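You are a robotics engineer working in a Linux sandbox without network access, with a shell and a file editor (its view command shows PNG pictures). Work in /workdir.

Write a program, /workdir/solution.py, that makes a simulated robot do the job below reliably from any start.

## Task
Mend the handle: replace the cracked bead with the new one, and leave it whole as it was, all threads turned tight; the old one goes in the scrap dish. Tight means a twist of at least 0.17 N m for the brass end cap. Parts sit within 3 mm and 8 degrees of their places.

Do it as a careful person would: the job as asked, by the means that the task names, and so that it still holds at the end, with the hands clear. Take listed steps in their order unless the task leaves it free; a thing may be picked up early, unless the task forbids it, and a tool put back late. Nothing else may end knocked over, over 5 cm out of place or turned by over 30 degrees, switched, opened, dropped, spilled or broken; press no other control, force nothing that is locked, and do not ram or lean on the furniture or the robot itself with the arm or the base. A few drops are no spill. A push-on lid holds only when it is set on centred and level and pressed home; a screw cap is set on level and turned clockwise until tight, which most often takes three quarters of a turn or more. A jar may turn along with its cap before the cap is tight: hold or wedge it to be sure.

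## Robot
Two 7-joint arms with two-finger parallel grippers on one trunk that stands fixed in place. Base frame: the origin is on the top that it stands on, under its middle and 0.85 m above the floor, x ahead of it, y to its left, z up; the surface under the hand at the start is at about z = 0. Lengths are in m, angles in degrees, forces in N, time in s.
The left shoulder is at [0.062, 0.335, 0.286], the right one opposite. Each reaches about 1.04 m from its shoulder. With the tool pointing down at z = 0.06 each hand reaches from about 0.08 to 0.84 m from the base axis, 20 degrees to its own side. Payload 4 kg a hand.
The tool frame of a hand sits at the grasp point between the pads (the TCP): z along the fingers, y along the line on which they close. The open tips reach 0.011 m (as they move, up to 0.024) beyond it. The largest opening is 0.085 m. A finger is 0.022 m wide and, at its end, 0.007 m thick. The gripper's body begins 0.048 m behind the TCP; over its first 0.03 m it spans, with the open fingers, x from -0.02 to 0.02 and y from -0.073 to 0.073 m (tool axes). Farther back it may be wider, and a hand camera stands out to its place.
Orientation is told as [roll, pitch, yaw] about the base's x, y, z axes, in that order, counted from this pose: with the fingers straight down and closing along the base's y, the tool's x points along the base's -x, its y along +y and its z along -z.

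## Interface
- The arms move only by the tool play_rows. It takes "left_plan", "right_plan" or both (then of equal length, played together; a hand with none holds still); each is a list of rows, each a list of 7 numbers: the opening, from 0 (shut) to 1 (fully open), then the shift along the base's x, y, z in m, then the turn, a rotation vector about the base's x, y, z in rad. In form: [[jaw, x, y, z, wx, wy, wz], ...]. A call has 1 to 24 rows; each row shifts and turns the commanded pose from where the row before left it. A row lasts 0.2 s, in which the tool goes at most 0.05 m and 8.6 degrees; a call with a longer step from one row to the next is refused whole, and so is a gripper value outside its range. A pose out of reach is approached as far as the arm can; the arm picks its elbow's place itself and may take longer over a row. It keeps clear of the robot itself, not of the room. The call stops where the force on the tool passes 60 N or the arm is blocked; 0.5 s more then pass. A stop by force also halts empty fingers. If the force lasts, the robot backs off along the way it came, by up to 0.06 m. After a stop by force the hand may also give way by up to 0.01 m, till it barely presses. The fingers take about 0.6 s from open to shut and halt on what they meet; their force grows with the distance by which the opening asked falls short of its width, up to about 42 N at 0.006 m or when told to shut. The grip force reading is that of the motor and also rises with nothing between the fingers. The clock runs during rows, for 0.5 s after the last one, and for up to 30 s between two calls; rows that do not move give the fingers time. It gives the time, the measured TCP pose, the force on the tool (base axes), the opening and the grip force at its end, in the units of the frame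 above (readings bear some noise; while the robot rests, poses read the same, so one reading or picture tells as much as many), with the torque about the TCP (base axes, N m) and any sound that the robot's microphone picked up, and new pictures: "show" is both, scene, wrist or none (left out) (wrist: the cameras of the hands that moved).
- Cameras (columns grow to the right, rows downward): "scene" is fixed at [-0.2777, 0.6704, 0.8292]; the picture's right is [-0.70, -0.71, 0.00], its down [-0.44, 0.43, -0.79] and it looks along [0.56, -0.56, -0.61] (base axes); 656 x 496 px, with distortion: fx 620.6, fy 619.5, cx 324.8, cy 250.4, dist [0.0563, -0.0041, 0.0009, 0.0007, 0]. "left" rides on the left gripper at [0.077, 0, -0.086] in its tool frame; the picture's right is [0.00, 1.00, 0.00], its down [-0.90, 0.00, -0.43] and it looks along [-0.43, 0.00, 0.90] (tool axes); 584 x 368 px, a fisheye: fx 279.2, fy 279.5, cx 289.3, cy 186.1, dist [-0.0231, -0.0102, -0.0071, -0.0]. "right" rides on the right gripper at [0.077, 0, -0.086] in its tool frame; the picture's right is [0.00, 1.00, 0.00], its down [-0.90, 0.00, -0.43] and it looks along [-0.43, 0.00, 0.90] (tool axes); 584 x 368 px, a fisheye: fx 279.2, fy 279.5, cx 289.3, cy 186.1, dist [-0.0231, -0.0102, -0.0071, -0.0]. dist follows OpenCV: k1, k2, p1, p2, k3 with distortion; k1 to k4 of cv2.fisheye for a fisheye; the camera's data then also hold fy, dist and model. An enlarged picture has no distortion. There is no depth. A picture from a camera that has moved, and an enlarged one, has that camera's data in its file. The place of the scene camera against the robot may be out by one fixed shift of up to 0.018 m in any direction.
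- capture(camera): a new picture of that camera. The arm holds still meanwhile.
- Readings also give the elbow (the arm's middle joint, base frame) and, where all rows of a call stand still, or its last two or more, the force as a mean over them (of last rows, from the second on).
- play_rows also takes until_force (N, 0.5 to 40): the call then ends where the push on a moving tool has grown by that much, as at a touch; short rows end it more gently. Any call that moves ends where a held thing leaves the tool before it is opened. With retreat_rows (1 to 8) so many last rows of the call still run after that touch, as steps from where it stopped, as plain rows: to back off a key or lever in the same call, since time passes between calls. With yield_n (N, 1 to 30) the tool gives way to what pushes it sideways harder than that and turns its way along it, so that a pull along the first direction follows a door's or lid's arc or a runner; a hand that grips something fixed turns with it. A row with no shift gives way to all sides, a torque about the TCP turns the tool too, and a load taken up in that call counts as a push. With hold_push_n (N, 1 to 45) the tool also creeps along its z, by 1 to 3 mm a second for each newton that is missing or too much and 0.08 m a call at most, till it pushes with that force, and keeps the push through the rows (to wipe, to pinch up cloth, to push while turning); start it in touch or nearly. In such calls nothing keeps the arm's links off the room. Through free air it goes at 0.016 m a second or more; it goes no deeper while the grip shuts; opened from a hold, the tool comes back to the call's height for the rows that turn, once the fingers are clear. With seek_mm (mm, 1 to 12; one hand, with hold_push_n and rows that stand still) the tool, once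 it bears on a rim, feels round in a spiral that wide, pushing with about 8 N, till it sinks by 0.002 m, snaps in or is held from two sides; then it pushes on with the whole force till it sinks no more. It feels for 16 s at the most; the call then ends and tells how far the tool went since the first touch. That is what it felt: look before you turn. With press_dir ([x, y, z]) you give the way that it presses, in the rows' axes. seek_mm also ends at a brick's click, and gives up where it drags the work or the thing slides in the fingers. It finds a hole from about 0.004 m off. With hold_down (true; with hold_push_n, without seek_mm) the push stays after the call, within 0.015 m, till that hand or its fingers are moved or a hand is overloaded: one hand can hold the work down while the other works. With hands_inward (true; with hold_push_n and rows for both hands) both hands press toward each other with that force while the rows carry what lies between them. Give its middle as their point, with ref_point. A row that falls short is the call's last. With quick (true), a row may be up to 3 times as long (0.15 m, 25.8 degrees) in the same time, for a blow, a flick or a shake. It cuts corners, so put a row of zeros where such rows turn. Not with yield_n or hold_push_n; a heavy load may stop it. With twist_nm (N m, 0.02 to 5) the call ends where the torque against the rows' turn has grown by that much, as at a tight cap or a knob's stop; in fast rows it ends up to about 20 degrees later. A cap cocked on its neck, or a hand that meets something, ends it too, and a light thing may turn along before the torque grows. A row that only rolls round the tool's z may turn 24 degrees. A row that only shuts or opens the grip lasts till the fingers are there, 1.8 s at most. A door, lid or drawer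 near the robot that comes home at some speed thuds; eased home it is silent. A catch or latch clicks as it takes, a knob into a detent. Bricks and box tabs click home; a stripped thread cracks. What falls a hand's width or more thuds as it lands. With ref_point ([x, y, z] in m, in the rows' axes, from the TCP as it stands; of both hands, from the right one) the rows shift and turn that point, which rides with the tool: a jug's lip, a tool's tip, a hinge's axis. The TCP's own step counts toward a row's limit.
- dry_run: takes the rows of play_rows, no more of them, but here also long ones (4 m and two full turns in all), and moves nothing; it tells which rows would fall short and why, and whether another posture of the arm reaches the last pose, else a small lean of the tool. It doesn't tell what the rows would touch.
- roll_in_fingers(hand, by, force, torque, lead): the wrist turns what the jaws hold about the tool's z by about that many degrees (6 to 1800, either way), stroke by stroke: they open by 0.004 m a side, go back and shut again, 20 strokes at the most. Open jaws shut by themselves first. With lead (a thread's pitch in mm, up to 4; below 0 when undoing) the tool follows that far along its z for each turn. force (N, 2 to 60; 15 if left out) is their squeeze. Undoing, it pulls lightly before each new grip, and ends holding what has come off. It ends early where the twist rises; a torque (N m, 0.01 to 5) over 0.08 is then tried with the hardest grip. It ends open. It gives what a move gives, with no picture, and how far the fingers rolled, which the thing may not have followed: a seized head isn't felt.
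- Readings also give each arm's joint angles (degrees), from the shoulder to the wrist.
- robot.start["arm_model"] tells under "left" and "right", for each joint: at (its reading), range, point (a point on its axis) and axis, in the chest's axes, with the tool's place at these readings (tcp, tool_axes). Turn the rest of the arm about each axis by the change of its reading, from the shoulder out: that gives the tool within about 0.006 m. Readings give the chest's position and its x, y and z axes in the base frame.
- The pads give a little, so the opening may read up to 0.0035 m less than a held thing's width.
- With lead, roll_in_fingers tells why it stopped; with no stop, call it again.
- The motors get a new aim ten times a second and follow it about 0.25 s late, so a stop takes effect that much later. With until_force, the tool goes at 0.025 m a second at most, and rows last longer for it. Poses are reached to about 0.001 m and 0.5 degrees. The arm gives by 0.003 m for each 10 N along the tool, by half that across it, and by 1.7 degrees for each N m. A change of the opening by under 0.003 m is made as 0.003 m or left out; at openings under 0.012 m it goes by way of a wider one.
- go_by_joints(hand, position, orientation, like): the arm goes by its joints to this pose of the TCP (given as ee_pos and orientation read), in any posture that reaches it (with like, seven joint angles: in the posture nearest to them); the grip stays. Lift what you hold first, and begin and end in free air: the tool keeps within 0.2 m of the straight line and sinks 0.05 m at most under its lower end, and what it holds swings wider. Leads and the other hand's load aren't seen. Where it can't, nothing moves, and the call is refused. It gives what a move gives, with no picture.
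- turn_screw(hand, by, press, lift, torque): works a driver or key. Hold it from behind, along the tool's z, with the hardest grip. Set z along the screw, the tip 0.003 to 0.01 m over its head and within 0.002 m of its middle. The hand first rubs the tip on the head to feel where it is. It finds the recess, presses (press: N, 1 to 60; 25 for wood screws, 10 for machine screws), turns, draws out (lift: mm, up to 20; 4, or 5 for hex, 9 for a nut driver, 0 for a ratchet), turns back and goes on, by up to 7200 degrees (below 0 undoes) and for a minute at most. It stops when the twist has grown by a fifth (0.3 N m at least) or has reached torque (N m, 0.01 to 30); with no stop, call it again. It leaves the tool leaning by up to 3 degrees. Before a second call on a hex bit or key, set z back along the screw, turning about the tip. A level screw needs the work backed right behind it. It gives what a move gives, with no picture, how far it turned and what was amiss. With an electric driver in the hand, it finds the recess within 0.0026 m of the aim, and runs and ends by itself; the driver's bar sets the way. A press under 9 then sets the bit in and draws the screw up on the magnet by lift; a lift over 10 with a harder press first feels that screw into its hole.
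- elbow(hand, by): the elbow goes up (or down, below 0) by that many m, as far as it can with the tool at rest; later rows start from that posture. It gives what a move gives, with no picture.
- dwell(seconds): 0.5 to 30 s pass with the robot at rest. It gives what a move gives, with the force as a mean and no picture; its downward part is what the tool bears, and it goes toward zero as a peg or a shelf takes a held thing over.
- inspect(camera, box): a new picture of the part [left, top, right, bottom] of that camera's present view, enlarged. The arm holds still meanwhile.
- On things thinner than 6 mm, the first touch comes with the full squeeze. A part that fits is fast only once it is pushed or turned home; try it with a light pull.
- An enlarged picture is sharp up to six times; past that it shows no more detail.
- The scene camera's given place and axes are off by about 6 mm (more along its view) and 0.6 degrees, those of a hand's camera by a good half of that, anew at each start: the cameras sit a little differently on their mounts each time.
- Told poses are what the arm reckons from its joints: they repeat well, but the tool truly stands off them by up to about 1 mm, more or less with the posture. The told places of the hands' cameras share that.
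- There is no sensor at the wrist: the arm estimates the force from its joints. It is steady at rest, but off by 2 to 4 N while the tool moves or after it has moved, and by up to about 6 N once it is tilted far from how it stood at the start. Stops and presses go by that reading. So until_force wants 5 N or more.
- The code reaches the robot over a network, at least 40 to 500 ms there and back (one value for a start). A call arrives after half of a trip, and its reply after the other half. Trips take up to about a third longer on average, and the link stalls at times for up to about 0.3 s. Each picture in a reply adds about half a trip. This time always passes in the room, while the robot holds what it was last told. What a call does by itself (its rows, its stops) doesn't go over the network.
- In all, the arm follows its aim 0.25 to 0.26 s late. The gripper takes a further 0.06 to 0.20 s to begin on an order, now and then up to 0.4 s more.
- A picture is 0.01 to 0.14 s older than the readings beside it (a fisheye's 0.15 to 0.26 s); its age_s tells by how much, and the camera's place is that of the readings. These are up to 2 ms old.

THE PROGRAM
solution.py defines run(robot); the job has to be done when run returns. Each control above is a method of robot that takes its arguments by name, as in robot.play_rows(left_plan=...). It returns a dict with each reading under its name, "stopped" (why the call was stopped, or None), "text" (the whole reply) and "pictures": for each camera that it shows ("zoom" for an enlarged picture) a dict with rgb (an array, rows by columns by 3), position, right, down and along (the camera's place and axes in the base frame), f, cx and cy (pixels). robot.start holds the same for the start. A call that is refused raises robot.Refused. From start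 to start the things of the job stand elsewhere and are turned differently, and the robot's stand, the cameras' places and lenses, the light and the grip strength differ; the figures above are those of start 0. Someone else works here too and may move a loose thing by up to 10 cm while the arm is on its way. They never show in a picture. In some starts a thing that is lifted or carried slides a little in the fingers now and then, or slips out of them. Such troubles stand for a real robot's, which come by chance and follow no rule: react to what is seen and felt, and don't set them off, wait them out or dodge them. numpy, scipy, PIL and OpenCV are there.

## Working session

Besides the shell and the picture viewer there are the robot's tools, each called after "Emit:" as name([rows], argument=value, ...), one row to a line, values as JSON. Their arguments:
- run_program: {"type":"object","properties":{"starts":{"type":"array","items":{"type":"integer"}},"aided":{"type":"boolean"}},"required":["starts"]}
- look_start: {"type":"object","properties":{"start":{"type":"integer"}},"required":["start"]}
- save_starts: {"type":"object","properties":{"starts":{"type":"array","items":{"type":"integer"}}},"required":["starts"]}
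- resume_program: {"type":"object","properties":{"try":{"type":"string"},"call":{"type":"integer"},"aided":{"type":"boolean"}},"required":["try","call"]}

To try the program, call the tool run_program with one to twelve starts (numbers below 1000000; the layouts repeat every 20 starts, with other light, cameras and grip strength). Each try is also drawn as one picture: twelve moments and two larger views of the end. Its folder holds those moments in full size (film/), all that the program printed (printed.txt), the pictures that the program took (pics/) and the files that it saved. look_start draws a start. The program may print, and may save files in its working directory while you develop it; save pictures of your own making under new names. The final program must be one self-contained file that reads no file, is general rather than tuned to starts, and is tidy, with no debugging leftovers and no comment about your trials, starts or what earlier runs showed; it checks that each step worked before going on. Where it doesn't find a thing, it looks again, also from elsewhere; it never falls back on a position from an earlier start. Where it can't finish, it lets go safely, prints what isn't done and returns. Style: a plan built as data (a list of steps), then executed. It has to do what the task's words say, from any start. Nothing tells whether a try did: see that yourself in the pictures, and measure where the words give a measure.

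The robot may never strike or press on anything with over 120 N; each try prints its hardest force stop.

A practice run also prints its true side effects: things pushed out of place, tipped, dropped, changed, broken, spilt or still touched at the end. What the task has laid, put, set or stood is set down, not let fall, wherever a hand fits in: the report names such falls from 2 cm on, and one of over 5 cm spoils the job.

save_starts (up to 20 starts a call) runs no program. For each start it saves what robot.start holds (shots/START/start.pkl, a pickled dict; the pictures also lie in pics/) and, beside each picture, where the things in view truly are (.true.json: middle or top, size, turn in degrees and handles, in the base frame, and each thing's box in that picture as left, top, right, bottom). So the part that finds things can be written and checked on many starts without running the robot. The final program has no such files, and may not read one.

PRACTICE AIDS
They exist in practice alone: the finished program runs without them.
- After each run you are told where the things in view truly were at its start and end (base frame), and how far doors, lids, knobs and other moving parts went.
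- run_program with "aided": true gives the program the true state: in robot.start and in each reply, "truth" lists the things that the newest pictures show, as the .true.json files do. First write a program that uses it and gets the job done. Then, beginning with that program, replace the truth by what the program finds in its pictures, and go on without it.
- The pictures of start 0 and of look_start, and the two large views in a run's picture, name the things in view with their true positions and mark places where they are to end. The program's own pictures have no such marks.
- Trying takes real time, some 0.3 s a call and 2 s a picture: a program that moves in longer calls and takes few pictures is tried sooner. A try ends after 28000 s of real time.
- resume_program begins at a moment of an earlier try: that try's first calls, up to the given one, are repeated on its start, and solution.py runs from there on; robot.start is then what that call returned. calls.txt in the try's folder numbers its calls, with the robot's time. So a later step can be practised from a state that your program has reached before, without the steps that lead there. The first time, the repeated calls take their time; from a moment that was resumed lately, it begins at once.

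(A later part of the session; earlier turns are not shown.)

Emit:
resume_program(try="020_start54", call=425)

```text
start 54: the program ran to its end; ended at 751 s after 2 calls; force stops 0; side effects: none; picture: runs/021_start54/film.png
truly, at the start (base frame, m): brown bead middle [0.208, 0.05, 0.081], turned -90.0 degrees; orange bead middle [0.208, 0.05, 0.102], turned -90.0 degrees; new bead middle [0.102, 0.123, 0.02], turned 12.0 degrees; green bead middle [0.208, 0.05, 0.144], turned -90.0 degrees; teal bead middle [0.208, 0.05, 0.165], turned -90.0 degrees; blue bead middle [0.208, 0.05, 0.186], turned -90.0 degrees; purple bead middle [0.208, 0.05, 0.207], turned -90.0 degrees; brass end cap middle [0.208, 0.05, 0.235], turned -90.0 degrees; cracked bead middle [0.208, 0.05, 0.123], turned -90.0 degrees; scrap dish top [0.238, -0.09, 0.013], turned -90.0 degrees; label printer power switch middle [0.64, -0.16, 0.073], turned to -7.0 degrees (shut -7.0, open 7.0); eyelet press lever middle [0.395, -0.43, 0.299], turned to -0.0 degrees (shut 0.0, open 50.0); parcel scale tare button middle [0.614, -0.045, 0.019], slid to -0.0 (shut 0.0, open 0.002); label printer print button middle [0.64, -0.255, 0.07], slid to -0.0 (shut 0.0, open 0.002); label printer lid middle [0.716, -0.21, 0.095], turned to -0.0 degrees (shut 0.0, open 100.0); scrap dish middle [0.238, -0.09, 0.019], turned -90.0 degrees
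truly, at the end (base frame, m): brown bead middle [0.208, 0.05, 0.082], turned -90.0 degrees; orange bead middle [0.208, 0.049, 0.103], turned -92.0 degrees; new bead middle [0.209, 0.05, 0.124], turned -157.0 degrees; green bead middle [0.125, 0.238, 0.02], turned -50.0 degrees; teal bead middle [0.193, 0.237, 0.02], turned -70.0 degrees; blue bead middle [0.208, 0.05, 0.145], turned -101.0 degrees; purple bead middle [0.208, 0.05, 0.166], turned -84.0 degrees; brass end cap middle [0.304, -0.018, 0.026], turned -1.0 degrees; cracked bead middle [0.239, -0.084, 0.024], turned -140.0 degrees; scrap dish top [0.238, -0.09, 0.013], turned -90.0 degrees; eyelet press lever middle [0.395, -0.43, 0.299], turned to -0.0 degrees (shut 0.0, open 50.0); handle vice middle [0.212, 0.05, 0.119], turned -90.0 degrees; mending board middle [0.208, 0.05, 0.005], turned -90.0 degrees; scrap dish middle [0.238, -0.09, 0.019], turned -90.0 degrees; eyelet press ram middle [0.42, -0.43, 0.109], slid to -0.0 (shut 0.0, open 0.022)
truly, parts that move: label printer power switch turns from -7 (shut) to 7 (open) degrees: -7 at the start, -7 to -7 on the way, -7 at the end; eyelet press lever turns from 0 (shut) to 50 (open) degrees: -0 at the start, -0 to -0 on the way, -0 at the end; parcel scale tare button slides from 0 (shut) to 2 (open) mm: -0 at the start, -0 to -0 on the way, -0 at the end; label printer print button slides from 0 (shut) to 2 (open) mm: -0 at the start, -0 to -0 on the way, -0 at the end; label printer lid turns from 0 (shut) to 100 (open) degrees: -0 at the start, -0 to -0 on the way, -0 at the end; eyelet press ram slides from 0 (shut) to 22 (open) mm: -0 at the start, -0 to -0 on the way, -0 at the end; work table second drawer slides from 0 (shut) to 296 (open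) mm: 0 at the start, 0 to 0 on the way, 0 at the end; work table third drawer slides from 0 (shut) to 296 (open) mm: 0 at the start, 0 to 0 on the way, 0 at the end
end of tightening: the jaws are shut, and hold nothing | rolled 0.0
check at 0.2 N m: the jaws are shut, and hold nothing | rolled 0.0
```

Emit:
resume_program(try="020_start53", call=415)

```text
start 53: the program ran to its end; ended at 851 s after 2 calls; force stops 0; side effects: none; picture: runs/022_start53/film.png
truly, at the start (base frame, m): brown bead middle [0.208, 0.05, 0.081], turned -90.0 degrees; orange bead middle [0.208, 0.05, 0.102], turned -90.0 degrees; new bead middle [0.099, 0.174, 0.02], turned 41.0 degrees; green bead middle [0.208, 0.05, 0.144], turned -90.0 degrees; teal bead middle [0.208, 0.05, 0.165], turned -90.0 degrees; blue bead middle [0.208, 0.05, 0.186], turned -90.0 degrees; purple bead middle [0.208, 0.05, 0.207], turned -90.0 degrees; brass end cap middle [0.208, 0.05, 0.235], turned -90.0 degrees; cracked bead middle [0.208, 0.05, 0.123], turned -90.0 degrees; scrap dish top [0.238, -0.09, 0.013], turned -90.0 degrees; eyelet press lever middle [0.395, -0.43, 0.299], turned to -0.0 degrees (shut 0.0, open 50.0); scrap dish middle [0.238, -0.09, 0.019], turned -90.0 degrees; handle vice middle [0.212, 0.05, 0.119], turned -90.0 degrees; label printer power switch middle [0.64, -0.16, 0.073], turned to -7.0 degrees (shut -7.0, open 7.0); mending board middle [0.208, 0.05, 0.005], turned -90.0 degrees; eyelet press ram middle [0.42, -0.43, 0.109], slid to -0.0 (shut 0.0, open 0.022)
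truly, at the end (base frame, m): brown bead middle [0.208, 0.05, 0.081], turned -90.0 degrees; orange bead middle [0.208, 0.05, 0.102], turned -90.0 degrees; new bead middle [0.208, 0.05, 0.123], turned 41.0 degrees; green bead middle [0.208, 0.05, 0.144], turned 51.0 degrees; teal bead middle [0.209, 0.05, 0.165], turned -54.0 degrees; blue bead middle [0.208, 0.049, 0.186], turned -69.0 degrees; purple bead middle [0.208, 0.05, 0.207], turned -26.0 degrees; brass end cap middle [0.208, 0.05, 0.235], turned 89.0 degrees; cracked bead middle [0.241, -0.099, 0.024], turned -79.0 degrees; scrap dish top [0.238, -0.09, 0.013], turned -90.0 degrees; eyelet press lever middle [0.395, -0.43, 0.299], turned to -0.0 degrees (shut 0.0, open 50.0); handle vice middle [0.212, 0.05, 0.119], turned -90.0 degrees; mending board middle [0.208, 0.05, 0.005], turned -90.0 degrees; scrap dish middle [0.238, -0.09, 0.019], turned -90.0 degrees; eyelet press ram middle [0.42, -0.43, 0.109], slid to -0.0 (shut 0.0, open 0.022)
truly, parts that move: eyelet press lever turns from 0 (shut) to 50 (open) degrees: -0 at the start, -0 to -0 on the way, -0 at the end; label printer power switch turns from -7 (shut) to 7 (open) degrees: -7 at the start, -7 to -7 on the way, -7 at the end; eyelet press ram slides from 0 (shut) to 22 (open) mm: -0 at the start, -0 to -0 on the way, -0 at the end; parcel scale tare button slides from 0 (shut) to 2 (open) mm: -0 at the start, -0 to -0 on the way, -0 at the end; work table second drawer slides from 0 (shut) to 296 (open) mm: 0 at the start, 0 to 0 on the way, 0 at the end
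end of tightening: the twist at the wrist rose to the torque asked for | rolled 1.0
check at 0.2 N m: the twist at the wrist rose to the torque asked for | rolled 0.0
```

```bash
cd /workdir && cp solution_clean_019.py solution.py && md5sum solution.py runs/020_start54/solution.py && awk '$2>370 && $2<500' runs/020_start54/calls.txt | tr '\n' ';' | cut -c1-2500; echo; ls runs/020_start54/pics | grep png | tr '\n' ' '
```

```text
9b8a84dd32931784cf8bfd29b041cff4  solution.py
9b8a84dd32931784cf8bfd29b041cff4  runs/020_start54/solution.py
164 370.2 s inspect;165 374.9 s play_rows;166 377.8 s play_rows;167 378.9 s play_rows;168 381.4 s play_rows;169 381.8 s inspect;170 383.1 s play_rows;171 384.9 s play_rows;172 385.9 s play_rows;173 390.3 s play_rows;174 390.6 s capture;175 391.2 s inspect;176 392.1 s dry_run;177 392.4 s dry_run;178 394.4 s play_rows;179 394.7 s dry_run;180 396.1 s play_rows;181 396.4 s inspect;182 397.0 s inspect;183 397.5 s capture;184 398.0 s dry_run;185 398.3 s dry_run;186 399.8 s play_rows;187 402.6 s go_by_joints;188 402.9 s dry_run;189 404.5 s play_rows;190 404.8 s capture;191 405.6 s inspect;192 406.8 s play_rows;193 407.4 s dry_run;194 407.8 s dry_run;195 409.8 s play_rows;196 410.1 s dry_run;197 412.5 s play_rows;198 412.8 s inspect;199 413.8 s dry_run;200 414.0 s dry_run;201 415.6 s play_rows;202 418.2 s play_rows;203 418.6 s inspect;204 420.6 s play_rows;205 422.5 s play_rows;206 425.1 s play_rows;207 425.4 s dry_run;208 427.8 s play_rows;209 428.1 s dry_run;210 429.5 s play_rows;211 430.1 s dry_run;212 430.4 s dry_run;213 431.7 s play_rows;214 432.3 s dry_run;215 432.6 s dry_run;216 435.0 s play_rows;217 435.3 s dry_run;218 437.7 s play_rows;219 440.2 s elbow;220 440.6 s dry_run;221 443.2 s play_rows;222 444.9 s elbow;223 445.2 s dry_run;224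 447.7 s play_rows;225 450.5 s elbow;226 450.9 s dry_run;227 452.5 s play_rows;228 452.8 s inspect;229 454.7 s play_rows;230 456.5 s play_rows;231 458.2 s play_rows;232 460.6 s play_rows;233 465.6 s play_rows;234 467.5 s play_rows;235 468.7 s play_rows;236 470.2 s play_rows;237 470.4 s inspect;238 473.5 s play_rows;239 474.5 s play_rows;240 475.1 s dry_run;241 475.4 s dry_run;242 477.8 s play_rows;243 479.9 s elbow;244 480.2 s dry_run;245 482.6 s play_rows;246 482.9 s inspect;247 483.7 s dry_run;248 484.1 s dry_run;249 485.5 s play_rows;250 488.1 s play_rows;251 488.4 s inspect;252 490.6 s play_rows;253 492.5 s play_rows;254 495.1 s play_rows;255 495.5 s dry_run;256 497.9 s play_rows;257 498.2 s dry_run;

000_left.png 000_right.png 000_scene.png 006_zoom.png 015_left.png 016_left.png 018_zoom.png 025_left.png 034_zoom.png 051_zoom.png 057_zoom.png 067_zoom.png 080_zoom.png 086_zoom.png 096_zoom.png 107_zoom.png 112_zoom.png 120_zoom.png 131_zoom.png 137_zoom.png 144_zoom.png 155_zoom.png 161_zoom.png 168_zoom.png 179_left.png 185_zoom.png 191_zoom.png 196_left.png 197_zoom.png 203_zoom.png 204_zoom.png 205_scene.png 212_left.png 213_zoom.png 220_zoom.png 225_zoom.png 254_zoom.png 264_zoom.png 273_zoom.png 278_zoom.png 290_zoom.png 300_zoom.png 309_zoom.png 314_zoom.png 326_zoom.png 335_zoom.png 345_zoom.png 350_zoom.png 360_zoom.png 370_zoom.png 378_zoom.png 383_zoom.png 396_zoom.png 405_zoom.png 415_zoom.png 420_zoom.png 425_left.png 426_zoom.png 435_zoom.png 440_zoom.png 453_zoom.png 465_zoom.png 475_left.png 476_zoom.png 482_left.png 
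```

View /workdir/runs/021_start54/film.png

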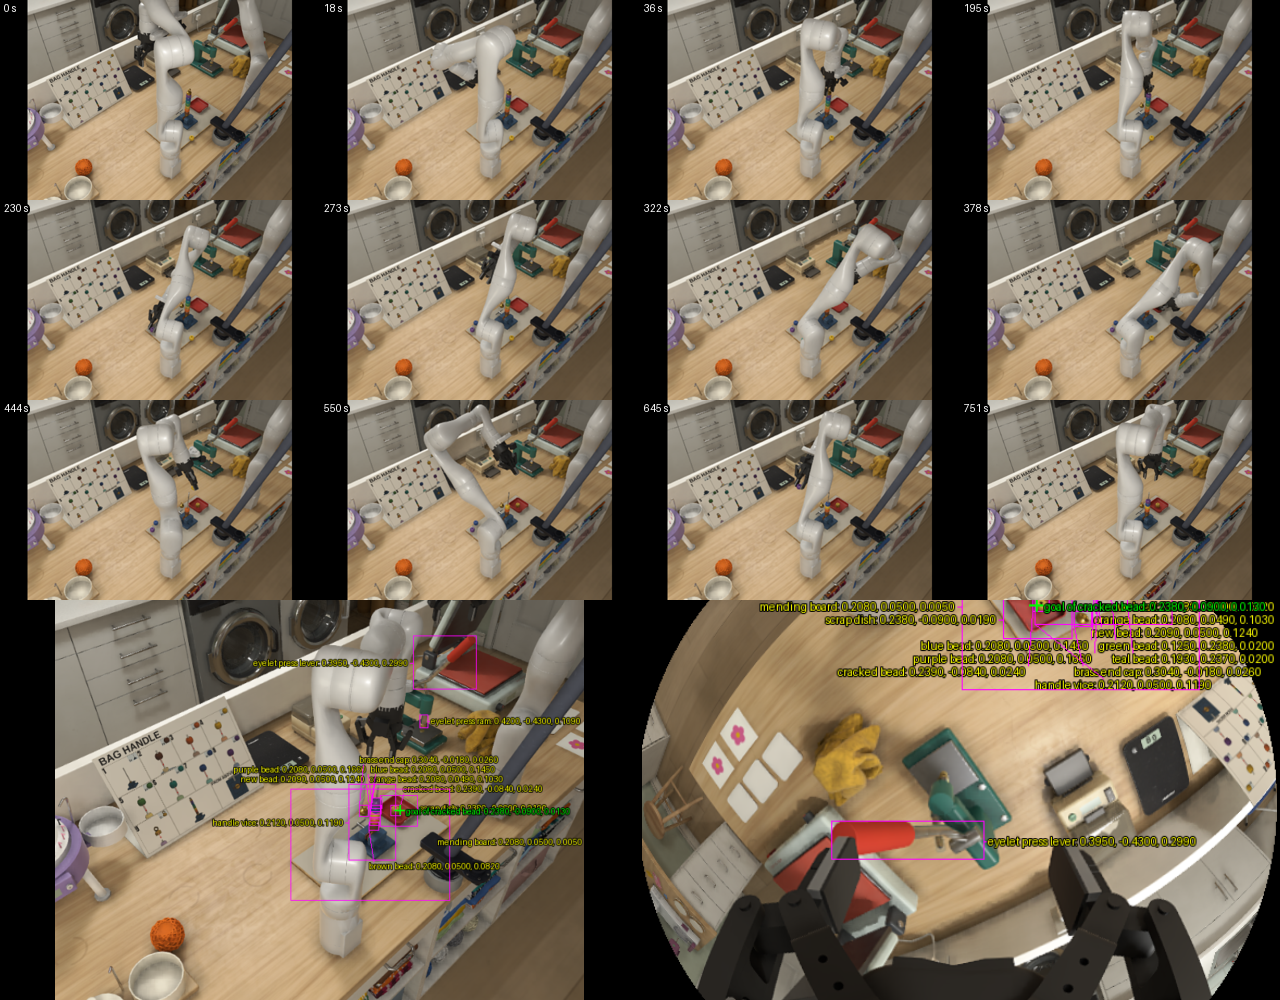

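```bash
cd /workdir && md5sum solution.py runs/019_start40/solution.py runs/020_start59/solution.py && python3 -m py_compile solution.py && wc -l solution.py && grep -n -i "truth\|debug\|pickle\|open(\|imwrite\|TODO" solution.py; for d in runs/019_start* runs/020_start*; do grep -v "is mended" $d/printed.txt | sed "s|^|${d#runs/}: |" | cut -c1-130; done; grep -l "is mended" runs/019_start*/printed.txt runs/020_start*/printed.txt | wc -l
```

```text
9b8a84dd32931784cf8bfd29b041cff4  solution.py
9b8a84dd32931784cf8bfd29b041cff4  runs/019_start40/solution.py
9b8a84dd32931784cf8bfd29b041cff4  runs/020_start59/solution.py
1493 solution.py
019_start43: put the new bead on the rod: the new bead is not where it was thought to be
019_start44: put the end cap aside: stopped in row 8 (left hand): the held thing left the tool; the commanded pose is now the meas
019_start44: put the end cap on the rod: stopped in row 7 (left hand): the held thing left the tool; the commanded pose is now the
019_start45: put the end cap aside: stopped in row 6 (left hand): the held thing left the tool; the commanded pose is now the meas
019_start49: put the green bead on the rod: the green bead is not where it was thought to be
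020_start50: put the blue bead on the rod: stopped in row 6 (left hand): the held thing left the tool; the commanded pose is now t
020_start53: put the purple bead aside: stopped in row 4 (left hand): the held thing left the tool; the commanded pose is now the 
020_start54: put the new bead on the rod: the hand cannot get at the new bead
020_start54: put the end cap on the rod: the end cap is not where it was thought to be
20
```

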